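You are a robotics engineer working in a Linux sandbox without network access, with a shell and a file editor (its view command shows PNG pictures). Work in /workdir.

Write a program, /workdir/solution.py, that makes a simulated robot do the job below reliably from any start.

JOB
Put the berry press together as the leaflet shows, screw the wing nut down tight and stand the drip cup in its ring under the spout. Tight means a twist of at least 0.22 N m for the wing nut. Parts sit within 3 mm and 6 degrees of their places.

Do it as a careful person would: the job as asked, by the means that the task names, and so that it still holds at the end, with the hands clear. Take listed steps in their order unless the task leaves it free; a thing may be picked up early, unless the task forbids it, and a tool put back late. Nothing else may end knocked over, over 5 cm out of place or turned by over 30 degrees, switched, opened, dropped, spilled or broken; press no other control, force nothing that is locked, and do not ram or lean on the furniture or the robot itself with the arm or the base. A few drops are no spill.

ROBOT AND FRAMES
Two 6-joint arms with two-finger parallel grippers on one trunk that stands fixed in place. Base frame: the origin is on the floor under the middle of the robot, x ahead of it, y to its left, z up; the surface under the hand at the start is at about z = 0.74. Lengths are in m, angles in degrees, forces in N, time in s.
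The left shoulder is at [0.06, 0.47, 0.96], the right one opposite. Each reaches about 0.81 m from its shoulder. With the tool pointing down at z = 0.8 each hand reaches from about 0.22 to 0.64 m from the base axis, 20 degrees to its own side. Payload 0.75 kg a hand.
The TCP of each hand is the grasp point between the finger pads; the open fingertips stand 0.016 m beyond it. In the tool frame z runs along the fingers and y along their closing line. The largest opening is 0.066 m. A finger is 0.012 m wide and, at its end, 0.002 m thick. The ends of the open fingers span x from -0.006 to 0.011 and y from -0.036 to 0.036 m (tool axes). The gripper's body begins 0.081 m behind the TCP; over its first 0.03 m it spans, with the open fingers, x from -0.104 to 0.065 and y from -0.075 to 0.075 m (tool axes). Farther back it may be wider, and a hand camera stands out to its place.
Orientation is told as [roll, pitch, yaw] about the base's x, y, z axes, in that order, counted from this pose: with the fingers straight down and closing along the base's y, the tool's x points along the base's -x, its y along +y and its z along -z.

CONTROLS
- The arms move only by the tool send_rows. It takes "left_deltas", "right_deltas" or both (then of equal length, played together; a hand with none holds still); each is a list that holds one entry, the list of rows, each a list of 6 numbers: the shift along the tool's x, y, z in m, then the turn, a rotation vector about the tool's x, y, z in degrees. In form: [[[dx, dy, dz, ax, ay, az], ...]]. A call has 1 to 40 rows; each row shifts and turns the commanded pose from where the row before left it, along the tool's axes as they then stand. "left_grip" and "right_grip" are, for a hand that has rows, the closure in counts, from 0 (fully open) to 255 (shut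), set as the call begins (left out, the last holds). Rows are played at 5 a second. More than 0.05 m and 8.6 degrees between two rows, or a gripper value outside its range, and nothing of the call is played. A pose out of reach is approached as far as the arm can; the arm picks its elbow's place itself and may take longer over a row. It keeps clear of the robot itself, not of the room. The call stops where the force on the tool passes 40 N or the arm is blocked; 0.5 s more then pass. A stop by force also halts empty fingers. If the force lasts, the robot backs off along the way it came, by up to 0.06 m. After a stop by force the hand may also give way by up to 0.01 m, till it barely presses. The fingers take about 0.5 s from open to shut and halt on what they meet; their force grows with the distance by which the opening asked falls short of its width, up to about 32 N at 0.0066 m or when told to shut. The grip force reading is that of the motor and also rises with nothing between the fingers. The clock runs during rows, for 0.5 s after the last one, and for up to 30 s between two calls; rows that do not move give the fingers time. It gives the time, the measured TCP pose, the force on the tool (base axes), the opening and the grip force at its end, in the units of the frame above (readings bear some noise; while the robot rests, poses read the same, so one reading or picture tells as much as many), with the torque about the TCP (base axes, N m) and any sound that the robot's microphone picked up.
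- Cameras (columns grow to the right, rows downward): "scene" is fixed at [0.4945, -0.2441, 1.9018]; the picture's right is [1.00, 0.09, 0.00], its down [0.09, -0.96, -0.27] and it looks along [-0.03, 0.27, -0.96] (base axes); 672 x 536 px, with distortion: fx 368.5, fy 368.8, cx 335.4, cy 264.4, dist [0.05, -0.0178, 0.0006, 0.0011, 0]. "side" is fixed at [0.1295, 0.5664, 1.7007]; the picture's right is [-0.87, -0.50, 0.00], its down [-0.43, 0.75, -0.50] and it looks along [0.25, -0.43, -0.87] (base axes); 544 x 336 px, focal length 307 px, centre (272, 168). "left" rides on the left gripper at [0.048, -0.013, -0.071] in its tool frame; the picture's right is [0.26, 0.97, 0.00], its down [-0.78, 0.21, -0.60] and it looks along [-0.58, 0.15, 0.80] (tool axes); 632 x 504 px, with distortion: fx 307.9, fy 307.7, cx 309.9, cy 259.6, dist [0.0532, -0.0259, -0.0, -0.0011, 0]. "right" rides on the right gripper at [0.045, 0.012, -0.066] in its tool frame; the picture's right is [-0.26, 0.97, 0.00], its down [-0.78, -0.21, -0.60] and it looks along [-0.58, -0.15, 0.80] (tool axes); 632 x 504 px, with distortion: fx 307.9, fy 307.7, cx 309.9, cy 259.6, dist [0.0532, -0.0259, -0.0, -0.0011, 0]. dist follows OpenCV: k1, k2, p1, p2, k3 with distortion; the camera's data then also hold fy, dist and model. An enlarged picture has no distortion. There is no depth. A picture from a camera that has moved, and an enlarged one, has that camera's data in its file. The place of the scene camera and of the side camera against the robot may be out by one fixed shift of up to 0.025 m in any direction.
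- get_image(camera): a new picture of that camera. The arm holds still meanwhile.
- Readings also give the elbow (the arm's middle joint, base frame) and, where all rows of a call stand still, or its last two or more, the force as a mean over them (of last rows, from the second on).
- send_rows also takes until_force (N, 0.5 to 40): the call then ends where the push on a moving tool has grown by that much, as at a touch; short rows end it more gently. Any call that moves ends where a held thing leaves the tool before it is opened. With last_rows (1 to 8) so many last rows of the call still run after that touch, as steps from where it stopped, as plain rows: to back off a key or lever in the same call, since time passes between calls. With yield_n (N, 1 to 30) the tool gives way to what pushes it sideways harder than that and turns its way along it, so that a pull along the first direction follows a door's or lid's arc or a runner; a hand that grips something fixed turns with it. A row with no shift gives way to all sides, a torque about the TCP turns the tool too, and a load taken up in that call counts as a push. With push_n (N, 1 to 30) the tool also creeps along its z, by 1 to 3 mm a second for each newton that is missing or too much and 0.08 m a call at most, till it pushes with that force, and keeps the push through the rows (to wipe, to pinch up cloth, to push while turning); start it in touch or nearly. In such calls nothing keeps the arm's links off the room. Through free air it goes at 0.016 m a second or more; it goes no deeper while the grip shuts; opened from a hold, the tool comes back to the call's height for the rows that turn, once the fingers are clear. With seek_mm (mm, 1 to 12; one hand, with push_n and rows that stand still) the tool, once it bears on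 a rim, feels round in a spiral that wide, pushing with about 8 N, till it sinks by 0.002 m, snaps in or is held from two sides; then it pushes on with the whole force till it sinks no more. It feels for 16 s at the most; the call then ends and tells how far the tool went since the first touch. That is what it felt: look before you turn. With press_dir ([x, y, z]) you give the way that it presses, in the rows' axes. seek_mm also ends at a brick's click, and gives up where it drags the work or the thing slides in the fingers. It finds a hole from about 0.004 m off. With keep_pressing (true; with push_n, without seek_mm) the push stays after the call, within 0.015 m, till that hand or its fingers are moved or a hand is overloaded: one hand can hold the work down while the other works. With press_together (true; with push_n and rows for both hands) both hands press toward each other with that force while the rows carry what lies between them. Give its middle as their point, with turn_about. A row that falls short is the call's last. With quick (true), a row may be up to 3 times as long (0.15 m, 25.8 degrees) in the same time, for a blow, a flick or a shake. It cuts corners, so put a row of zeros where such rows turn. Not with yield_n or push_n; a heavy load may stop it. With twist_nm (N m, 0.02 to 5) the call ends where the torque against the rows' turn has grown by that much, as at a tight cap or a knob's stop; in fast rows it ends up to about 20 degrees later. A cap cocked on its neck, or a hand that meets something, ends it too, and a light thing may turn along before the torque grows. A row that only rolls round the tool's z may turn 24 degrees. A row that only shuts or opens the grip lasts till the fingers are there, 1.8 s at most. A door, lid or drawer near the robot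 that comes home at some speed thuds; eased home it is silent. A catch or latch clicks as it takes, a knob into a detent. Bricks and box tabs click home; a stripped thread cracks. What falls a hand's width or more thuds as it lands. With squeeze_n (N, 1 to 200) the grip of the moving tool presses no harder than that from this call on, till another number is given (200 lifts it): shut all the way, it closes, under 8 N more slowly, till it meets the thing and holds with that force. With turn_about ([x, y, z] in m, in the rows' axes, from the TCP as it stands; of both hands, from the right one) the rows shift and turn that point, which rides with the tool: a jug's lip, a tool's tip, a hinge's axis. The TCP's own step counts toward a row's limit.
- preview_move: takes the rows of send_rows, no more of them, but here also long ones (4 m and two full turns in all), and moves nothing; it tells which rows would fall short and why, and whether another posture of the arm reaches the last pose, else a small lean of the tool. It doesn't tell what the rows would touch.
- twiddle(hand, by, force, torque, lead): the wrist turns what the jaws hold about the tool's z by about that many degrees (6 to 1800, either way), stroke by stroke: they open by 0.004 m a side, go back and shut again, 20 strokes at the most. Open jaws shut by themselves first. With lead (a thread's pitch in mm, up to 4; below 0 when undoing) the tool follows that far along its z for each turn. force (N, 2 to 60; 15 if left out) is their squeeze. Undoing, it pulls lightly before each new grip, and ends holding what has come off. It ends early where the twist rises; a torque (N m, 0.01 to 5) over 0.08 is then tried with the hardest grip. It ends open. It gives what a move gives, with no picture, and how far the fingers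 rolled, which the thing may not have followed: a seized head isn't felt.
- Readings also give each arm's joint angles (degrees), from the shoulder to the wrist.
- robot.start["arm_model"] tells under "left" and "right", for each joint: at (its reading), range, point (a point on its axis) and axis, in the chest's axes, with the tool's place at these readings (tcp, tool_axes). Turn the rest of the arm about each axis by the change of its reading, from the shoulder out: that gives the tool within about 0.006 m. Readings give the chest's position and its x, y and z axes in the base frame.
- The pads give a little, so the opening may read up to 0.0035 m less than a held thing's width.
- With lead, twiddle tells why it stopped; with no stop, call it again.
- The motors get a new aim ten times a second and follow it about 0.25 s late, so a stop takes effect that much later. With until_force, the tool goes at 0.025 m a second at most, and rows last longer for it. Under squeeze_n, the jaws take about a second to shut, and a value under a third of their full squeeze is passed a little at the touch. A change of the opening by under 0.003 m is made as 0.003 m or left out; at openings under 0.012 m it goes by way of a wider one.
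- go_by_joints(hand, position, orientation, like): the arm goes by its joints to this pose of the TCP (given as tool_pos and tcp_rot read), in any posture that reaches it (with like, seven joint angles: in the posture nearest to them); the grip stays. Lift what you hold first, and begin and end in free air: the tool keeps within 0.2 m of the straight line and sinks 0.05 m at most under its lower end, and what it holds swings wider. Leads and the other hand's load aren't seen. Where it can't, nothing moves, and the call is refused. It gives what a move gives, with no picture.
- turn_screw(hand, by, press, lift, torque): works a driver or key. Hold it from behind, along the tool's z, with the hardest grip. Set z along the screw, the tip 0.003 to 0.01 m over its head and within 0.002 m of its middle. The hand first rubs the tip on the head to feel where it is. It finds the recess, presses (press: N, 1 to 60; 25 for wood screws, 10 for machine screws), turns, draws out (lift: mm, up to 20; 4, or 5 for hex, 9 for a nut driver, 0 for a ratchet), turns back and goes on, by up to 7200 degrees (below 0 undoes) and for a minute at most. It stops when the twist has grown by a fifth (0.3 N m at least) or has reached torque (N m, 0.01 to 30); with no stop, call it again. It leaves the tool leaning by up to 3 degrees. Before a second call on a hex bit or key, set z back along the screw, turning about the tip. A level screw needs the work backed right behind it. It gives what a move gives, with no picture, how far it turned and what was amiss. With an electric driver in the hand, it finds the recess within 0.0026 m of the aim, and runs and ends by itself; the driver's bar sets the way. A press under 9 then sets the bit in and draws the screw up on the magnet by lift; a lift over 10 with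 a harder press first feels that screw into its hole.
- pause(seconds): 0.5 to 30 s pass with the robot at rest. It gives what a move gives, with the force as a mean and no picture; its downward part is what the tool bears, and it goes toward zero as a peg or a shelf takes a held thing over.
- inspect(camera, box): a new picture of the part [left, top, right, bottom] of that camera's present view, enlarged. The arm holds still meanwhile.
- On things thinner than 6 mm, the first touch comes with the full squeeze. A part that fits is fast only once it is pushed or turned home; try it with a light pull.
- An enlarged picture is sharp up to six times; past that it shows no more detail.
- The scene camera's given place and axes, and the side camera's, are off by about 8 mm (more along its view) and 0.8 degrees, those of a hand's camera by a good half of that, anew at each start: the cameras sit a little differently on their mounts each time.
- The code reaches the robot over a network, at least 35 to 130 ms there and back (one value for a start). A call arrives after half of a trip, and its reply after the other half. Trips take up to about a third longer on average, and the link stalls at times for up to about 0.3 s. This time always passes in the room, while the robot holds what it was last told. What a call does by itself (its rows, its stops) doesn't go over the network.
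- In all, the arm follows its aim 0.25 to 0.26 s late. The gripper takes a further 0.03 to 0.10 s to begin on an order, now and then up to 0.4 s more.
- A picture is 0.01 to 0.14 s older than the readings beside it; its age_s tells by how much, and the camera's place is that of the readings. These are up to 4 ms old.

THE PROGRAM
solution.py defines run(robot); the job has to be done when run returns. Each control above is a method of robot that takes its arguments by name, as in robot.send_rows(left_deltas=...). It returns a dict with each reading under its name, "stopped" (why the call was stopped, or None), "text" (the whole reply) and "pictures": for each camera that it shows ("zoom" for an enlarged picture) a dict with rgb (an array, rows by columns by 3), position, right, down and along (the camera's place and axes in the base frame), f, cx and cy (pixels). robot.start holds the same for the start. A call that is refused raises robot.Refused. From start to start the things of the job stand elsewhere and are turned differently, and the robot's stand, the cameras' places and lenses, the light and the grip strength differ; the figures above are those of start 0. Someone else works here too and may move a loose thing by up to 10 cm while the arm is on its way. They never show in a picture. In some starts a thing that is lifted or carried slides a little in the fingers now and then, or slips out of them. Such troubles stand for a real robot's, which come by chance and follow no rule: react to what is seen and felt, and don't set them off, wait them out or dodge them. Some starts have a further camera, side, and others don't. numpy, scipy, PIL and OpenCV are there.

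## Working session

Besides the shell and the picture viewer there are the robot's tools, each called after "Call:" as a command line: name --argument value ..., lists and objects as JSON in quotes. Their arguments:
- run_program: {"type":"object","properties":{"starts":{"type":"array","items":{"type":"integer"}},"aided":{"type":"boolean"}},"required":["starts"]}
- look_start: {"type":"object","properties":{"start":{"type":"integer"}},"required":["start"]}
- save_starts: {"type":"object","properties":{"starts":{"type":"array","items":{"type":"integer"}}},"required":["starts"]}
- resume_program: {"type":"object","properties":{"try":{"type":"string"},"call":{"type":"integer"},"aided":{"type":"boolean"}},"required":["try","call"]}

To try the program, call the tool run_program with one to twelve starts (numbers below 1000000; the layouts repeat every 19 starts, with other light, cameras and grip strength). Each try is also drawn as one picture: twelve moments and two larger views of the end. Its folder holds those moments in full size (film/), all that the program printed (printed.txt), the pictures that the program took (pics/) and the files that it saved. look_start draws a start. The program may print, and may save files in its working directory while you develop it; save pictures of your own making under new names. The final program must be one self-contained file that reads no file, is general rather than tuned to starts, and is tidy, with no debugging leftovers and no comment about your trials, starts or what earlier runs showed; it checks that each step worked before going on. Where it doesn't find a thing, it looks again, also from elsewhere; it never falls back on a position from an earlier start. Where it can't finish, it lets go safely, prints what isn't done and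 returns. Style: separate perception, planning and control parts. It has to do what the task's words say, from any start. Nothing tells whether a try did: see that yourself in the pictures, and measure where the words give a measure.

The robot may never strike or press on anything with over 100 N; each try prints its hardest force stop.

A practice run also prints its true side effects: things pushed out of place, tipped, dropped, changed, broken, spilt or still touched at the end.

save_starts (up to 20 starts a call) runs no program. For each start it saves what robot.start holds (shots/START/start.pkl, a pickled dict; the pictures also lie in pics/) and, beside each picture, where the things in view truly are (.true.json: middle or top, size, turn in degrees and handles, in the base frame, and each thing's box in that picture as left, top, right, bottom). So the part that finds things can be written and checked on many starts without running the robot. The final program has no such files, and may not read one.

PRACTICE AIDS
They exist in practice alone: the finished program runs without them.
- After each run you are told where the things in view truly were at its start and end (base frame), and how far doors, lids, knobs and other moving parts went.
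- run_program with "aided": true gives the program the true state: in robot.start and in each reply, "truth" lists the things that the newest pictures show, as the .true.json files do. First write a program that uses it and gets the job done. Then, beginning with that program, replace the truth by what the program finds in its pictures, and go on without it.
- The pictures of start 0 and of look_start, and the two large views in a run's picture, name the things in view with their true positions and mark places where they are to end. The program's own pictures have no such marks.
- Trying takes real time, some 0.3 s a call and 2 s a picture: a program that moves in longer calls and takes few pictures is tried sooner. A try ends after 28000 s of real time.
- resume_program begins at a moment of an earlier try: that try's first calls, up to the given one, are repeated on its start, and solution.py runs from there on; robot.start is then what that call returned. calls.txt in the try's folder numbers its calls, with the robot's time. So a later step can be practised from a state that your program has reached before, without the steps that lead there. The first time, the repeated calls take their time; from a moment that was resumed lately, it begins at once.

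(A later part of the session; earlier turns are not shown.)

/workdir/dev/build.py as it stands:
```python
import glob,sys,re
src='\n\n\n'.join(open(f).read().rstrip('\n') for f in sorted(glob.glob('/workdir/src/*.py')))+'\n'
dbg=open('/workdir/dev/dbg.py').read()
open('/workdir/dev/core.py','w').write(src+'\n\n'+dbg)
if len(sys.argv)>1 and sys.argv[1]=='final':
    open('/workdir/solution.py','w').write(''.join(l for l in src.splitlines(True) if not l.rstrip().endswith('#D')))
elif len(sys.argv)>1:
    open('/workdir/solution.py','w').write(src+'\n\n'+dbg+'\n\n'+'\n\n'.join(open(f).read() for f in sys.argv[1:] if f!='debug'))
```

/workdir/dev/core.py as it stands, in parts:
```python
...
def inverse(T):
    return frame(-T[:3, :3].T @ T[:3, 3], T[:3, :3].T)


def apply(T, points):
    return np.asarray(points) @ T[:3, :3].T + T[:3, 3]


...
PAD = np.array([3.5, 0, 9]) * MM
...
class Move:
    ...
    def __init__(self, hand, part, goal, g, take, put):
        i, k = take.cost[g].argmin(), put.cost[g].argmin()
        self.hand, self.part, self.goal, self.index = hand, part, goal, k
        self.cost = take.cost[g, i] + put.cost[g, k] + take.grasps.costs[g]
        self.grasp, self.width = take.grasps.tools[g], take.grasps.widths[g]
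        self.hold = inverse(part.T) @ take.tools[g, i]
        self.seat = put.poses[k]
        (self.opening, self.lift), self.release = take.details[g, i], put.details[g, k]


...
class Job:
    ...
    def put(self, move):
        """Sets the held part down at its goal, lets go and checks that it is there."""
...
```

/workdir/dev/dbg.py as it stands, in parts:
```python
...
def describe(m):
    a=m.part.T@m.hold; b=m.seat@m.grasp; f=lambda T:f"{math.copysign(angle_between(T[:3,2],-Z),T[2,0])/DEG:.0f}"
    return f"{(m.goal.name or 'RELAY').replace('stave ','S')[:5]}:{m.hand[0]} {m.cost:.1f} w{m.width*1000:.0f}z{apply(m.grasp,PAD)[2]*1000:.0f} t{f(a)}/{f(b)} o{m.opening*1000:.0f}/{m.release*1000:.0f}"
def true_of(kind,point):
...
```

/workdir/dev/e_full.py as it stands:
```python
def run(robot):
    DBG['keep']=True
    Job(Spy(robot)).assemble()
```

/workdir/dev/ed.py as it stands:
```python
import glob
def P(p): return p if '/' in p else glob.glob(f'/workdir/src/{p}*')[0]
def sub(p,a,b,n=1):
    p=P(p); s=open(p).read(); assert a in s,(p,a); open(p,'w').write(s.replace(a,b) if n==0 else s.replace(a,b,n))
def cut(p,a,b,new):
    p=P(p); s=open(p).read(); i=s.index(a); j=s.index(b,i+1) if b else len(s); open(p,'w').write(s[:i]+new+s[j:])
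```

Call:
run_program --starts '[1,5,9,0]' --aided true

```text
start 1: the program crashed; ended at 338 s after 148 calls; force stops 0; side effects: bp stave2 is still touched; picture: runs/020_start1/film.png
truly, at the start (base frame, m): sieve disc middle [0.343, -0.251, 0.759], turned -104.0 degrees; basket stave middle [0.32, 0.48, 0.779], turned 42.0 degrees; basket stave middle [0.291, 0.097, 0.779], turned 89.0 degrees; basket stave middle [0.467, 0.532, 0.779], turned -52.0 degrees; basket stave middle [0.391, 0.504, 0.779], turned -2.0 degrees; basket stave middle [0.307, 0.316, 0.787], turned 68.0 degrees; basket stave middle [0.611, 0.075, 0.779], turned 47.0 degrees; basket stave middle [0.28, 0.055, 0.779], turned 136.0 degrees; basket stave middle [0.588, 0.141, 0.779], turned -142.0 degrees; steel hoop middle [0.58, 0.3, 0.762], turned -119.0 degrees; press plate middle [0.424, -0.549, 0.77], turned -166.0 degrees; spacer block middle [0.482, -0.209, 0.753], turned -72.0 degrees; spacer block middle [0.726, -0.386, 0.745], turned -131.0 degrees; thrust washer middle [0.458, -0.4, 0.76], turned -94.0 degrees; drip cup middle [0.497, -0.306, 0.765], turned 27.0 degrees; wing nut middle [0.672, -0.198, 0.752], turned -135.0 degrees
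truly, at the end (base frame, m): sieve disc middle [0.438, 0.02, 0.825], turned 31.0 degrees; basket stave middle [0.32, 0.48, 0.779], turned 42.0 degrees; basket stave middle [0.293, 0.097, 0.848], turned 88.0 degrees; basket stave middle [0.493, 0.02, 0.853], turned 0.0 degrees; basket stave middle [0.391, 0.504, 0.779], turned -2.0 degrees; basket stave middle [0.307, 0.316, 0.787], turned 68.0 degrees; basket stave middle [0.611, 0.075, 0.779], turned 47.0 degrees; basket stave middle [0.477, -0.019, 0.853], turned 135.0 degrees; basket stave middle [0.588, 0.141, 0.779], turned -142.0 degrees; steel hoop middle [0.58, 0.3, 0.762], turned -119.0 degrees; press plate middle [0.424, -0.549, 0.77], turned -166.0 degrees; spacer block middle [0.482, -0.209, 0.753], turned -72.0 degrees; spacer block middle [0.726, -0.386, 0.745], turned -131.0 degrees; thrust washer middle [0.458, -0.4, 0.76], turned -94.0 degrees; drip cup middle [0.497, -0.306, 0.765], turned 27.0 degrees; wing nut middle [0.672, -0.198, 0.752], turned -135.0 degrees
stave 4: the left arm cannot reach
Traceback (most recent call last):
  File "solution.py", line 1999, in fulfil
    self.put(self.pick(move, goal))
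    ~~~~~~~~^^^^^^^^^^^^^^^^^^^^^^^
  File "solution.py", line 1963, in put
    seat = self.bring(arm, move)
  File "solution.py", line 1937, in bring
    self.travel(arm, arm.kin.solve(shifted(move.seat, first + 8 * MM * Z) @ arm.grasp))
    ~~~~~~~~~~~^^^^^^^^^^^^^^^^^^^^^^^^^^^^^^^^^^^^^^^^^^^^^^^^^^^^^^^^^^^^^^^^^^^^^^^^
  File "solution.py", line 1840, in travel
    raise Trouble(f"the {arm.name} arm cannot reach")
<run_path>.Trouble: the left arm cannot reach

During handling of the above exception, another exception occurred:

Traceback (most recent call last):
  File "solution.py", line 2100, in run
    Job(Spy(robot)).assemble()
    ~~~~~~~~~~~~~~~~~~~~~~~~^^
  File "solution.py", line 2025, in assemble
    self.fulfil(goal)
    ~~~~~~~~~~~^^^^^^
  File "solution.py", line 2005, in fulfil
    self.recover()
    ~~~~~~~~~~~~^^
  File "solution.py", line 2013, in recover
    raise RuntimeError("holding")
RuntimeError: holding

start 5: the program crashed; ended at 133 s after 45 calls; force stops 0; side effects: bp sieve is still touched; picture: runs/020_start5/film.png
truly, at the start (base frame, m): sieve disc middle [0.557, -0.23, 0.759], turned 24.0 degrees; basket stave middle [0.502, 0.358, 0.779], turned 1.0 degrees; basket stave middle [0.447, 0.409, 0.787], turned -161.0 degrees; basket stave middle [0.445, 0.458, 0.787], turned 160.0 degrees; basket stave middle [0.353, 0.563, 0.787], turned -172.0 degrees; basket stave middle [0.327, 0.687, 0.747], turned -92.0 degrees; basket stave middle [0.624, 0.312, 0.779], turned -115.0 degrees; basket stave middle [0.603, 0.271, 0.779], turned -107.0 degrees; basket stave middle [0.403, 0.363, 0.779], turned 178.0 degrees; steel hoop middle [0.542, 0.591, 0.761], turned -146.0 degrees; press plate middle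 [0.331, -0.104, 0.778], turned -91.0 degrees; spacer block middle [0.643, -0.109, 0.745], turned 70.0 degrees; spacer block middle [0.436, -0.095, 0.753], turned 115.0 degrees; thrust washer middle [0.458, -0.21, 0.76], turned -90.0 degrees; drip cup middle [0.627, 0.071, 0.757], turned 112.0 degrees; wing nut middle [0.361, -0.335, 0.752], turned -91.0 degrees
truly, at the end (base frame, m): sieve disc middle [0.554, -0.232, 0.821], turned 24.0 degrees; basket stave middle [0.502, 0.358, 0.779], turned 1.0 degrees; basket stave middle [0.447, 0.409, 0.787], turned -161.0 degrees; basket stave middle [0.445, 0.458, 0.787], turned 160.0 degrees; basket stave middle [0.353, 0.563, 0.787], turned -172.0 degrees; basket stave middle [0.327, 0.687, 0.747], turned -92.0 degrees; basket stave middle [0.624, 0.312, 0.779], turned -115.0 degrees; basket stave middle [0.603, 0.271, 0.779], turned -107.0 degrees; basket stave middle [0.403, 0.363, 0.779], turned 178.0 degrees; steel hoop middle [0.542, 0.591, 0.761], turned -146.0 degrees; press plate middle [0.331, -0.104, 0.778], turned -91.0 degrees; spacer block middle [0.643, -0.109, 0.745], turned 70.0 degrees; spacer block middle [0.436, -0.095, 0.753], turned 115.0 degrees; thrust washer middle [0.458, -0.21, 0.76], turned -90.0 degrees; drip cup middle [0.627, 0.071, 0.757], turned 112.0 degrees; wing nut middle [0.361, -0.335, 0.752], turned -91.0 degrees
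sieve disc: the right arm cannot reach
Traceback (most recent call last):
  File "solution.py", line 1999, in fulfil
    self.put(self.pick(move, goal))
    ~~~~~~~~^^^^^^^^^^^^^^^^^^^^^^^
  File "solution.py", line 1963, in put
    seat = self.bring(arm, move)
  File "solution.py", line 1937, in bring
    self.travel(arm, arm.kin.solve(shifted(move.seat, first + 8 * MM * Z) @ arm.grasp))
    ~~~~~~~~~~~^^^^^^^^^^^^^^^^^^^^^^^^^^^^^^^^^^^^^^^^^^^^^^^^^^^^^^^^^^^^^^^^^^^^^^^^
  File "solution.py", line 1840, in travel
    raise Trouble(f"the {arm.name} arm cannot reach")
<run_path>.Trouble: the right arm cannot reach

During handling of the above exception, another exception occurred:

Traceback (most recent call last):
  File "solution.py", line 2100, in run
    Job(Spy(robot)).assemble()
    ~~~~~~~~~~~~~~~~~~~~~~~~^^
  File "solution.py", line 2025, in assemble
    self.fulfil(goal)
    ~~~~~~~~~~~^^^^^^
  File "solution.py", line 2005, in fulfil
    self.recover()
    ~~~~~~~~~~~~^^
  File "solution.py", line 2013, in recover
    raise RuntimeError("holding")
RuntimeError: holding

start 9: the program crashed; ended at 339 s after 152 calls; force stops 0; side effects: bp stave4 is still touched; picture: runs/020_start9/film.png
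truly, at the start (base frame, m): sieve disc middle [0.38, -0.346, 0.759], turned 119.0 degrees; basket stave middle [0.283, -0.006, 0.779], turned -168.0 degrees; basket stave middle [0.292, 0.201, 0.787], turned 88.0 degrees; basket stave middle [0.512, 0.31, 0.787], turned 101.0 degrees; basket stave middle [0.292, 0.109, 0.787], turned 102.0 degrees; basket stave middle [0.352, 0.163, 0.787], turned -90.0 degrees; basket stave middle [0.45, 0.273, 0.787], turned -149.0 degrees; basket stave middle [0.389, 0.379, 0.779], turned 169.0 degrees; basket stave middle [0.317, 0.405, 0.779], turned -3.0 degrees; steel hoop middle [0.521, 0.142, 0.761], turned 175.0 degrees; press plate middle [0.501, -0.607, 0.77], turned -13.0 degrees; spacer block middle [0.622, -0.216, 0.745], turned 62.0 degrees; spacer block middle [0.592, -0.36, 0.753], turned 96.0 degrees; thrust washer middle [0.458, -0.51, 0.76], turned -90.0 degrees; drip cup middle [0.305, -0.611, 0.757], turned 165.0 degrees; wing nut middle [0.497, -0.319, 0.76], turned 92.0 degrees
truly, at the end (base frame, m): sieve disc middle [0.438, -0.081, 0.825], turned -78.0 degrees; basket stave middle [0.438, -0.025, 0.853], turned 90.0 degrees; basket stave middle [0.292, 0.201, 0.787], turned 88.0 degrees; basket stave middle [0.512, 0.31, 0.787], turned 101.0 degrees; basket stave middle [0.291, 0.107, 0.849], turned 102.0 degrees; basket stave middle [0.477, -0.042, 0.853], turned 45.0 degrees; basket stave middle [0.45, 0.273, 0.787], turned -149.0 degrees; basket stave middle [0.389, 0.379, 0.779], turned 169.0 degrees; basket stave middle [0.317, 0.405, 0.779], turned -3.0 degrees; steel hoop middle [0.521, 0.142, 0.761], turned 175.0 degrees; press plate middle [0.501, -0.607, 0.77], turned -13.0 degrees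; spacer block middle [0.622, -0.216, 0.745], turned 62.0 degrees; spacer block middle [0.592, -0.36, 0.753], turned 96.0 degrees; thrust washer middle [0.458, -0.51, 0.76], turned -90.0 degrees; drip cup middle [0.305, -0.611, 0.757], turned 165.0 degrees; wing nut middle [0.497, -0.319, 0.76], turned 92.0 degrees
stave 3: the right arm cannot reach
Traceback (most recent call last):
  File "solution.py", line 1999, in fulfil
    self.put(self.pick(move, goal))
    ~~~~~~~~^^^^^^^^^^^^^^^^^^^^^^^
  File "solution.py", line 1963, in put
    seat = self.bring(arm, move)
  File "solution.py", line 1937, in bring
    self.travel(arm, arm.kin.solve(shifted(move.seat, first + 8 * MM * Z) @ arm.grasp))
    ~~~~~~~~~~~^^^^^^^^^^^^^^^^^^^^^^^^^^^^^^^^^^^^^^^^^^^^^^^^^^^^^^^^^^^^^^^^^^^^^^^^
  File "solution.py", line 1840, in travel
    raise Trouble(f"the {arm.name} arm cannot reach")
<run_path>.Trouble: the right arm cannot reach

During handling of the above exception, another exception occurred:

Traceback (most recent call last):
  File "solution.py", line 2100, in run
    Job(Spy(robot)).assemble()
    ~~~~~~~~~~~~~~~~~~~~~~~~^^
  File "solution.py", line 2025, in assemble
    self.fulfil(goal)
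    ~~~~~~~~~~~^^^^^^
  File "solution.py", line 2005, in fulfil
    self.recover()
    ~~~~~~~~~~~~^^
  File "solution.py", line 2013, in recover
    raise RuntimeError("holding")
RuntimeError: holding

start 0: the program crashed; ended at 549 s after 256 calls; force stops 0; side effects: bp stave6 is still touched; picture: runs/020_start0/film.png
truly, at the start (base frame, m): sieve disc middle [0.364, -0.259, 0.759], turned -87.0 degrees; basket stave middle [0.495, 0.483, 0.779], turned 95.0 degrees; basket stave middle [0.304, 0.435, 0.787], turned 130.0 degrees; basket stave middle [0.443, 0.488, 0.779], turned -163.0 degrees; basket stave middle [0.264, 0.124, 0.747], turned -60.0 degrees; basket stave middle [0.289, 0.254, 0.787], turned -168.0 degrees; basket stave middle [0.577, 0.146, 0.779], turned -1.0 degrees; basket stave middle [0.475, 0.157, 0.779], turned 58.0 degrees; basket stave middle [0.433, 0.202, 0.787], turned 66.0 degrees; steel hoop middle [0.481, 0.342, 0.761], turned -77.0 degrees; press plate middle [0.371, -0.382, 0.778], turned -87.0 degrees; spacer block middle [0.597, -0.09, 0.745], turned 79.0 degrees; spacer block middle [0.63, -0.207, 0.752], turned -165.0 degrees; thrust washer middle [0.482, -0.401, 0.76], turned -87.0 degrees; drip cup middle [0.392, -0.511, 0.757], turned -129.0 degrees; wing nut middle [0.521, -0.326, 0.76], turned -168.0 degrees
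truly, at the end (base frame, m): sieve disc middle [0.438, 0.019, 0.825], turned 48.0 degrees; basket stave middle [0.399, 0.059, 0.853], turned 135.0 degrees; basket stave middle [0.493, 0.02, 0.853], turned 180.0 degrees; basket stave middle [0.438, 0.075, 0.853], turned -90.0 degrees; basket stave middle [0.264, 0.124, 0.747], turned -60.0 degrees; basket stave middle [0.477, -0.019, 0.853], turned -45.0 degrees; basket stave middle [0.576, 0.145, 0.841], turned -1.0 degrees; basket stave middle [0.477, 0.059, 0.853], turned 45.0 degrees; basket stave middle [0.433, 0.202, 0.787], turned 66.0 degrees; steel hoop middle [0.481, 0.342, 0.761], turned -77.0 degrees; press plate middle [0.371, -0.382, 0.778], turned -87.0 degrees; spacer block middle [0.597, -0.09, 0.745], turned 79.0 degrees; spacer block middle [0.63, -0.207, 0.752], turned -165.0 degrees; thrust washer middle [0.482, -0.401, 0.76], turned -87.0 degrees; drip cup middle [0.392, -0.511, 0.757], turned -129.0 degrees; wing nut middle [0.521, -0.326, 0.76], turned -168.0 degrees
stave 1: the left arm cannot reach
Traceback (most recent call last):
  File "solution.py", line 1999, in fulfil
    self.put(self.pick(move, goal))
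    ~~~~~~~~^^^^^^^^^^^^^^^^^^^^^^^
  File "solution.py", line 1963, in put
    seat = self.bring(arm, move)
  File "solution.py", line 1937, in bring
    self.travel(arm, arm.kin.solve(shifted(move.seat, first + 8 * MM * Z) @ arm.grasp))
    ~~~~~~~~~~~^^^^^^^^^^^^^^^^^^^^^^^^^^^^^^^^^^^^^^^^^^^^^^^^^^^^^^^^^^^^^^^^^^^^^^^^
  File "solution.py", line 1840, in travel
    raise Trouble(f"the {arm.name} arm cannot reach")
<run_path>.Trouble: the left arm cannot reach

During handling of the above exception, another exception occurred:

Traceback (most recent call last):
  File "solution.py", line 2100, in run
    Job(Spy(robot)).assemble()
    ~~~~~~~~~~~~~~~~~~~~~~~~^^
  File "solution.py", line 2025, in assemble
    self.fulfil(goal)
    ~~~~~~~~~~~^^^^^^
  File "solution.py", line 2005, in fulfil
    self.recover()
    ~~~~~~~~~~~~^^
  File "solution.py", line 2013, in recover
    raise RuntimeError("holding")
RuntimeError: holding
```

```bash
cd /workdir/runs; grep -v "lower" 020_start0/log.txt | cut -c1-150 | tail -120
```

```text
[153 c66] see stave 0.69 0.99 [-3.5, -0.8, -0.2]mm [-0.1, 0.1, -0.0]deg
[154 c66] move S3:l 0.8 w14z52 t30/30 o36/29
[155 c69]   creep [0.0, 0.6, -0.1]mm [-0.0, 0.0, -0.1]deg
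[156 c69] see stave 0.74 0.99 [0.3, -0.1, 0.3]mm [-0.2, 0.1, 0.1]deg
[156 c69]   TRUE near est-true [1.7, 0.9, -0.1] tilt 0.2 0 dyaw 0.6
[157 c72] at part [0.5, 0.0, 0.1]
[165 c78]   creep [0.3, 1.0, -0.2]mm [-0.1, -0.0, -0.1]deg
[166 c78] held 0 0.7 0.73 [0.9, -0.5, -0.3]mm [0.5, 0.3, 0.0]deg [0.17, 0.38, 0.24]
[166 c78] press 0.8 0.49 [1.1, -0.2, 0.2]mm [-0.1, -0.4, 0.1]deg [0.17, 0.13, 0.17]
[169 c81]   creep [0.3, 0.7, 0.1]mm [-0.1, 0.0, -0.0]deg
[169 c81] held 0 0.73 0.78 [-0.0, -0.0, -0.2]mm [-0.1, -0.1, 0.0]deg [0.17, 0.39, 0.21]
[169 c81] press 0.79 0.48 [0.9, -0.5, 0.1]mm [-0.1, -0.3, 0.1]deg [0.15, 0.13, 0.15]
[171 c84] try 0 [0.7, -0.6, 14.2]mm [-0.2, -0.4, 0.2]deg
[175 c88] in 0 [-0.1, 0.1, 6.5]mm [0.0, 0.5, -0.2]deg
[177 c90] down [-0.1, 0.6, 0.5]mm [0.2, 0.5, -0.1]deg
[180 c94]   creep [0.3, 1.0, 0.1]mm [-0.1, 0.0, -0.1]deg
[180 c94] press 0.8 0.54 [0.7, -0.2, 0.1]mm [-0.1, -0.3, 0.1]deg [0.17, 0.15, 0.15]
[180 c94] seated 0.63 0.76 [3.4, -0.1, -10.2]mm [-0.5, -5.2, -0.3]deg
[180 c94]   TRUE seated est-true [4.6, 1.2, 0.1] tilt 0.0 0 dyaw 0.1
[186 c94] ===== stave 2 RELAY:l 2.5 w14z52 t31/30 o36/29
[191 c96]   creep [-0.8, 0.2, -0.1]mm [0.1, -0.0, -0.1]deg
[191 c96] see stave 0.92 1.0 [0.9, 0.8, 0.4]mm [1.0, -4.0, -7.5]deg
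[193 c96] move RELAY:l 2.6 w14z52 t31/30 o36/29
[195 c99]   creep [-1.0, 0.5, -0.3]mm [0.0, -0.1, -0.1]deg
[196 c99] see stave 0.82 0.99 [0.1, -0.8, -0.2]mm [-0.3, -0.1, -0.6]deg
[196 c99]   TRUE near est-true [3.2, 0.7, 0.7] tilt 0.3 0 dyaw 0.4
[197 c102] at part [-0.9, -0.6, -0.1]
[205 c108]   creep [0.1, 1.3, -0.1]mm [-0.2, -0.0, -0.0]deg
[206 c108] held 0 0.57 0.55 [-1.2, -0.5, -0.2]mm [0.1, -0.4, 0.2]deg [0.64, 0.75, 0.35]
[208 c111]   creep [0.2, 1.0, -0.4]mm [-0.2, -0.1, -0.0]deg
[209 c111] held 0 0.62 0.62 [-0.1, 0.2, -0.3]mm [-0.1, -0.2, -0.1]deg [0.53, 0.68, 0.36]
[214 c116] down [0.4, 3.2, 0.9]mm [0.9, -0.0, -0.2]deg
[216 c119] ===== stave 2 S2:r 0.5 w14z52 t-20/-20 o36/29
[222 c123]   creep [-0.1, -0.8, 0.1]mm [-0.1, -0.1, 0.0]deg
[222 c123] see stave 0.82 0.99 [-1.0, 0.2, -1.0]mm [0.5, -0.1, -0.1]deg
[222 c123] move S2:r 0.5 w14z52 t-20/-20 o36/29
[224 c126]   creep [0.1, -0.9, -0.1]mm [-0.1, -0.1, -0.0]deg
[224 c126] see stave 0.69 0.99 [-0.3, -0.2, -0.0]mm [0.1, -0.1, -0.5]deg
[224 c126]   TRUE near est-true [5.2, -0.2, -0.9] tilt 0.4 0 dyaw -0.7
[226 c129] at part [-0.4, -0.7, -0.7]
[233 c135] held 0 0.9 0.88 [-0.9, -0.1, 0.1]mm [0.2, 0.2, -0.6]deg [0.14, 0.1, 0.21]
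[233 c135] press 0.89 0.33 [-0.3, -1.9, -1.3]mm [-0.5, -0.1, -0.4]deg [0.15, 0.19, 0.13]
[236 c138]   creep [-0.2, -0.1, -0.4]mm [-0.1, 0.0, 0.0]deg
[236 c138] held 0 0.92 0.9 [0.0, -0.1, -0.1]mm [0.1, -0.1, 0.2]deg [0.14, 0.1, 0.24]
[236 c138] press 0.89 0.34 [-0.5, -1.7, -1.5]mm [-0.5, -0.1, -0.4]deg [0.14, 0.17, 0.11]
[239 c141] try 0 [1.0, 0.6, 14.3]mm [-0.3, -0.4, -0.2]deg
[241 c144] in 0 [0.1, -0.5, 4.0]mm [0.1, -0.1, -0.1]deg
[243 c146] down [-0.2, -0.7, 0.7]mm [0.1, -0.0, -0.2]deg
[246 c150] press 0.93 0.37 [-0.4, -1.7, -1.8]mm [-0.4, -0.1, -0.4]deg [0.16, 0.17, 0.12]
[246 c150] seated 0.77 0.8 [-0.3, -0.0, 1.0]mm [-0.0, -0.2, 0.4]deg
[246 c150]   TRUE seated est-true [4.5, 1.3, 0.1] tilt 0.0 0 dyaw 0.1
[246 c150] ===== stave 4 S4:l 0.4 w14z52 t-20/-20 o36/29
[251 c153] see stave 0.87 0.99 [-1.9, 0.0, 1.8]mm [-0.2, -0.1, -0.5]deg
[251 c153] move S4:l 0.4 w14z52 t-20/-20 o36/29
[253 c156]   creep [-0.2, -0.2, 0.2]mm [0.1, -0.0, 0.0]deg
[253 c156] see stave 0.87 0.93 [0.3, -0.6, -0.9]mm [0.0, 0.2, -0.1]deg
[253 c156]   TRUE near est-true [3.5, 0.9, 1.0] tilt 0.2 0 dyaw -0.4
[255 c159] at part [0.4, 0.6, 0.1]
[260 c165]   creep [-0.3, 0.2, -0.2]mm [0.1, -0.1, 0.0]deg
[260 c165] held 0 0.85 0.86 [-0.9, -0.7, 0.8]mm [0.6, 0.2, -0.4]deg [0.12, 0.1, 0.19]
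[261 c165] press 0.85 0.23 [-0.9, 1.2, 0.1]mm [0.5, 0.3, 0.3]deg [0.17, 0.27, 0.17]
[263 c168]   creep [-0.4, -0.0, 0.0]mm [0.1, -0.0, -0.0]deg
[263 c168] held 0 0.88 0.88 [0.0, 0.1, 0.0]mm [-0.1, -0.0, 0.1]deg [0.13, 0.1, 0.18]
[263 c168] press 0.81 0.24 [-0.9, 0.7, 0.5]mm [0.4, 0.2, 0.4]deg [0.18, 0.22, 0.13]
[265 c171] try 0 [-2.9, -0.4, 15.1]mm [0.0, 0.3, -0.3]deg
[271 c177] try 1 [1.0, 0.1, 13.1]mm [-0.0, -0.2, -0.2]deg
[275 c181] in 1 [-0.1, -0.7, 4.4]mm [-0.3, 0.1, 0.2]deg
[278 c183] down [0.0, -1.1, -0.4]mm [-0.4, 0.1, 0.1]deg
[282 c187]   creep [-0.4, 0.1, 0.2]mm [0.1, -0.0, -0.0]deg
[282 c187] press 0.82 0.3 [-0.8, 1.0, 0.0]mm [0.4, 0.2, 0.4]deg [0.2, 0.25, 0.14]
[282 c187] seated 0.86 0.78 [-0.2, 0.1, 0.7]mm [-0.2, -0.2, -0.4]deg
[282 c187]   TRUE seated est-true [4.4, 1.1, 0.1] tilt 0.0 0 dyaw 0.1
[282 c187] ===== stave 6 S6:l 0.2 w14z52 t20/20 o36/29
[285 c189]   creep [-0.2, 0.3, -0.3]mm [-0.0, 0.0, -0.0]deg
[285 c189] see stave 0.82 0.99 [-5.8, 0.8, 2.6]mm [0.4, 1.4, 1.0]deg
[286 c189] move S6:l 0.3 w14z52 t21/20 o36/29
[288 c192] see stave 0.84 0.98 [1.1, -0.2, -1.0]mm [0.0, -0.8, 0.1]deg
[288 c192]   TRUE near est-true [1.7, 2.0, 1.2] tilt 0.4 0 dyaw 0.7
[290 c195] at part [0.6, -0.3, 0.0]
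[299 c201]   creep [-0.1, 0.5, 0.1]mm [-0.0, -0.0, -0.1]deg
[299 c201] held 0 0.91 0.9 [-0.2, -0.0, -0.7]mm [-0.3, -0.0, -0.0]deg [0.13, 0.13, 0.28]
[299 c201] press 0.89 0.27 [-0.5, -0.1, 0.0]mm [0.0, 0.2, 0.2]deg [0.18, 0.17, 0.2]
[303 c204]   creep [-0.2, 0.5, -0.2]mm [-0.0, 0.1, -0.0]deg
[303 c204] held 0 0.87 0.83 [0.1, -0.1, -0.4]mm [0.0, -0.2, 0.2]deg [0.16, 0.16, 0.23]
[303 c204] press 0.9 0.27 [-0.5, -0.2, -0.1]mm [-0.0, 0.1, 0.2]deg [0.17, 0.14, 0.15]
[306 c207] try 0 [0.3, -0.1, 15.3]mm [0.0, 0.0, 0.2]deg
[311 c210] in 0 [-0.3, -0.1, 2.5]mm [0.0, 0.1, -0.1]deg
[315 c212] down [-1.3, 0.4, 1.2]mm [0.4, 0.2, 0.2]deg
[320 c216]   creep [0.4, 0.6, 0.1]mm [-0.1, -0.0, -0.0]deg
[320 c216] press 0.88 0.31 [-0.1, -0.1, -0.3]mm [-0.1, 0.1, 0.3]deg [0.15, 0.14, 0.13]
[320 c216] seated 0.55 0.94 [2.9, -3.0, 1.8]mm [-2.9, -2.7, 0.0]deg
[320 c216]   TRUE seated est-true [4.6, 0.9, 0.0] tilt 0.0 0 dyaw 0.1
[320 c216] ===== stave 5 S5:l 0.4 w14z52 t-20/-20 o36/29
[324 c218]   creep [-0.7, -0.1, 0.3]mm [0.1, -0.1, 0.0]deg
[324 c218] see stave 0.78 0.99 [0.4, 0.3, 0.4]mm [0.0, -0.4, -0.7]deg
[324 c218] move S5:l 0.4 w14z52 t-20/-20 o36/29
[327 c221]   creep [-0.8, 0.2, -0.0]mm [0.0, -0.1, -0.0]deg
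[327 c221] see stave 0.8 0.99 [-0.0, -0.4, 0.2]mm [-0.2, 0.1, 0.2]deg
[327 c221]   TRUE near est-true [1.1, 1.7, 0.8] tilt 0.4 0 dyaw -0.3
[329 c224] at part [-1.3, 0.5, 0.2]
[338 c230]   creep [0.2, 0.2, -0.2]mm [0.1, 0.0, -0.0]deg
[339 c230] held 0 0.75 0.76 [-0.7, -0.5, 0.4]mm [0.4, 0.2, 0.1]deg [0.15, 0.06, 0.21]
[339 c230] press 0.89 0.17 [-0.6, -0.1, 0.4]mm [0.0, 0.4, 0.3]deg [0.28, 0.13, 0.15]
[342 c233] held 0 0.72 0.74 [-0.0, 0.1, 0.1]mm [-0.1, 0.1, 0.0]deg [0.25, 0.09, 0.24]
[342 c233] press 0.89 0.16 [-0.5, -0.3, 0.5]mm [0.1, 0.4, 0.4]deg [0.25, 0.1, 0.11]
[345 c236] try 0 [0.4, -0.0, 15.8]mm [0.2, -0.2, 0.1]deg
[350 c239] in 0 [-0.4, -0.3, 4.6]mm [-0.2, 0.3, 0.1]deg
[352 c241] down [-0.7, -1.0, -0.1]mm [-0.4, 0.1, -0.1]deg
[356 c245]   creep [-0.3, 0.2, 0.1]mm [0.1, -0.0, -0.0]deg
[356 c245] press 0.86 0.22 [-0.7, -0.0, 0.3]mm [0.1, 0.4, 0.4]deg [0.25, 0.1, 0.12]
[356 c245] seated 0.84 0.77 [-0.0, -0.2, 0.7]mm [-0.1, -0.3, -0.4]deg
[356 c245]   TRUE seated est-true [4.5, 1.1, 0.1] tilt 0.0 0 dyaw 0.1
[356 c245] ===== stave 1 S1:l 1.3 w14z52 t40/40 o36/29
[359 c247] see stave 0.85 0.99 [-1.6, -0.3, -0.6]mm [-0.3, 0.2, -0.4]deg
[360 c247] move S1:l 1.3 w14z52 t40/40 o36/29
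[362 c250]   creep [0.2, 0.6, -0.1]mm [-0.1, -0.1, -0.0]deg
[362 c250] see stave 0.74 0.99 [0.3, 0.3, 0.7]mm [-0.1, 0.0, 0.1]deg
[362 c250]   TRUE near est-true [3.5, 1.5, 0.3] tilt 0.2 0 dyaw 0.7
[364 c253] at part [-2.7, -0.2, -1.0]
[368 c256] TROUBLE the left arm cannot reach
```

```bash
cd /workdir/runs; for s in 1 5 9; do echo == $s; grep -E "=====|move|try|in |down|seated|TROUBLE|near" 020_start$s/log.txt | cut -c1-150 ; done
```

```text
== 1
[107 c34] ===== sieve disc sieve:r 0.9 w26z15 t-30/-30 o48/41
[113 c36] move sieve:r 0.9 w26z15 t-30/-30 o48/41
[115 c39]   TRUE near est-true [-2.4, -2.1, 3.6] tilt 0.2 0 dyaw 
[132 c54] try 0 [0.2, -0.6, 138.8]mm [-0.2, 0.1, 0.1]deg
[136 c58] in 0 [0.4, -0.1, 123.7]mm [-0.3, -0.2, -0.1]deg
[149 c70] down [0.7, -0.3, 0.5]mm [-0.3, -0.1, 0.1]deg
[152 c74] seated 0.9 0.48 [-0.6, -0.3, 1.0]mm [-0.0, -0.5, 0.0]deg
[152 c74]   TRUE seated est-true [-1.5, -2.5, 1.7] tilt 0.0 0 dyaw 
[152 c74] ===== stave 3 S3:l 0.7 w14z52 t30/30 o36/29
[158 c77] move S3:l 0.7 w14z52 t30/30 o36/29
[160 c80]   TRUE near est-true [5.3, -8.2, 3.6] tilt 0.3 0 dyaw 0.1
[175 c95] try 0 [0.2, 1.4, 17.6]mm [0.4, 0.0, -0.1]deg
[180 c99] in 0 [-0.8, -0.9, 3.3]mm [0.0, 0.1, -0.1]deg
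[182 c101] down [-1.0, -0.4, 0.8]mm [0.3, 0.1, 0.1]deg
[185 c105] seated 0.79 0.83 [0.4, -0.0, 1.6]mm [-0.1, 0.1, 0.3]deg
[185 c105]   TRUE seated est-true [-1.5, -2.6, 0.2] tilt 0.0 0 dyaw -0.1
[185 c105] ===== stave 2 S2:r 0.4 w14z52 t-20/-20 o36/29
[191 c108] move S2:r 0.4 w14z52 t-20/-20 o36/29
[193 c111]   TRUE near est-true [-0.0, -2.5, 2.3] tilt 0.3 0 dyaw 0.9
[207 c126] try 0 [0.2, -0.0, 14.0]mm [-0.1, 0.0, 0.1]deg
[211 c129] in 0 [0.2, -1.0, 5.3]mm [-0.3, 0.0, 0.1]deg
[213 c131] down [-0.0, -1.7, 0.4]mm [-0.5, 0.0, 0.1]deg
[215 c135] seated 0.84 0.76 [-0.7, -0.2, 1.2]mm [0.0, -0.1, 0.5]deg
[215 c135]   TRUE seated est-true [-1.7, -2.5, 0.2] tilt 0.0 0 dyaw -0.1
[216 c135] ===== stave 4 S4:l 0.4 w14z52 t-20/-20 o36/29
[222 c139] move S4:l 0.4 w14z52 t-21/-20 o36/29
[224 c142]   TRUE near est-true [-1.5, -2.3, 1.4] tilt 1.9 0 dyaw -0.4
[227 c148] TROUBLE the left arm cannot reach
== 5
[109 c34] ===== sieve disc RELAY:r 3.4 w26z15 t20/20 o48/41
[117 c36] move RELAY:r 3.4 w26z15 t20/20 o48/41
[119 c39]   TRUE near est-true [0.6, 2.3, 0.3] tilt 0.7 0 dyaw 
[124 c45] TROUBLE the right arm cannot reach
== 9
[99 c32] ===== sieve disc sieve:r 0.9 w26z15 t-30/-30 o48/41
[104 c34] move sieve:r 0.9 w26z15 t-30/-30 o48/41
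[107 c37]   TRUE near est-true [4.0, -0.2, -0.3] tilt 0.2 0 dyaw 
[124 c52] try 0 [-0.9, 0.1, 131.6]mm [-0.1, -0.1, 0.0]deg
[130 c58] try 1 [-2.6, -0.6, 133.1]mm [0.1, 0.5, 0.0]deg
[133 c61] in 1 [-0.1, -0.7, 121.7]mm [0.1, -0.2, -0.0]deg
[146 c73] down [0.1, -0.7, 1.5]mm [0.1, 0.4, -0.2]deg
[149 c77] seated 0.89 0.45 [-0.5, -0.6, 1.2]mm [0.2, -0.6, 0.0]deg
[149 c77]   TRUE seated est-true [6.2, 0.9, 0.2] tilt 0.0 0 dyaw 
[149 c77] ===== stave 4 S4:l 1.0 w14z52 t40/40 o36/29
[155 c80] move S4:l 1.0 w14z52 t40/40 o36/29
[157 c83]   TRUE near est-true [3.0, 2.4, -4.6] tilt 0.6 0 dyaw -0.0
[176 c99] try 0 [0.3, 0.5, 14.6]mm [0.2, -0.1, 0.1]deg
[179 c102] in 0 [0.6, -1.1, 3.1]mm [-0.2, 0.1, 0.1]deg
[181 c104] down [0.9, 0.3, 0.3]mm [0.0, 0.1, 0.1]deg
[184 c108] seated 0.89 0.76 [0.0, 0.1, 1.3]mm [-0.0, -0.1, 0.3]deg
[184 c108]   TRUE seated est-true [6.2, 0.7, -1.3] tilt 0.0 0 dyaw -0.2
[184 c108] ===== stave 5 S5:r 0.4 w14z52 t20/20 o36/29
[190 c112] move S5:r 0.4 w14z52 t20/20 o36/29
[192 c115]   TRUE near est-true [5.7, 1.3, -2.5] tilt 0.4 0 dyaw 0.1
[209 c131] try 0 [-0.3, -1.0, 13.8]mm [-0.4, 0.3, -0.4]deg
[213 c135] in 0 [-0.3, -0.7, 3.5]mm [0.2, -0.0, -0.4]deg
[215 c137] down [-0.8, 0.1, 1.0]mm [0.5, 0.1, -0.1]deg
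[219 c141] seated 0.46 0.89 [-0.4, -6.8, 2.1]mm [-6.9, 0.2, -0.0]deg
[219 c141]   TRUE seated est-true [6.4, -0.1, -1.3] tilt 0.0 0 dyaw -0.2
[219 c141] ===== stave 3 S3:r 1.3 w14z52 t20/20 o36/29
[221 c143] move S3:r 1.3 w14z52 t21/20 o36/29
[223 c146]   TRUE near est-true [7.0, 0.4, -2.8] tilt 0.7 0 dyaw 0.3
[228 c152] TROUBLE the right arm cannot reach
```

```bash
cd /workdir; python3 - <<'E'
import sys; sys.path.insert(0,'dev')
from ed import *
sub('42','''        self.grasp, self.width = take.grasps.tools[g], take.grasps.widths[g]
        self.hold = inverse(part.T) @ take.tools[g, i]
        self.seat = put.poses[k]
''','''        self.hold, self.width = inverse(part.T) @ take.tools[g, i], take.grasps.widths[g]
        self.seat = put.tools[g, k] @ inverse(self.hold)
''')
sub('/workdir/dev/dbg.py','b=m.seat@m.grasp','b=m.seat@m.hold')
sub('/workdir/dev/dbg.py','apply(m.grasp,PAD)','apply(m.hold,PAD)')
E
python3 dev/build.py dev/e_full.py; cat dev/m.py; ls runs/020_start0/*.jpg | wc -l; grep -n "" /dev/null; python3 - <<'E'
import cv2,glob
E
```

```text
# montage of snaps: m.py run first last [cols] [scale]
import sys,glob,cv2,numpy as np
d=glob.glob(f'/workdir/runs/{sys.argv[1]}*')[0]
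ids=eval(sys.argv[2]); cols=int(sys.argv[3]) if len(sys.argv)>3 else 3; k=float(sys.argv[4]) if len(sys.argv)>4 else 1
ims=[cv2.imread(f'{d}/s{i:03d}.jpg') for i in ids]; ims=[i for i in ims if i is not None]
W,H=int(632*k),int(504*k)
def fit(i):
    s=min(W/i.shape[1],H/i.shape[0]); i=cv2.resize(i,None,fx=s,fy=s,interpolation=cv2.INTER_AREA if s<1 else cv2.INTER_CUBIC)[:H,:W]; o=np.zeros((H,W,3),np.uint8); o[:i.shape[0],:i.shape[1]]=i; return o
ims=[fit(i) for i in ims]; ims+=[ims[0]*0]*(-len(ims)%cols)
cv2.imwrite('/tmp/v.jpg',np.vstack([np.hstack(ims[i:i+cols]) for i in range(0,len(ims),cols)]),[1,90])
43
```

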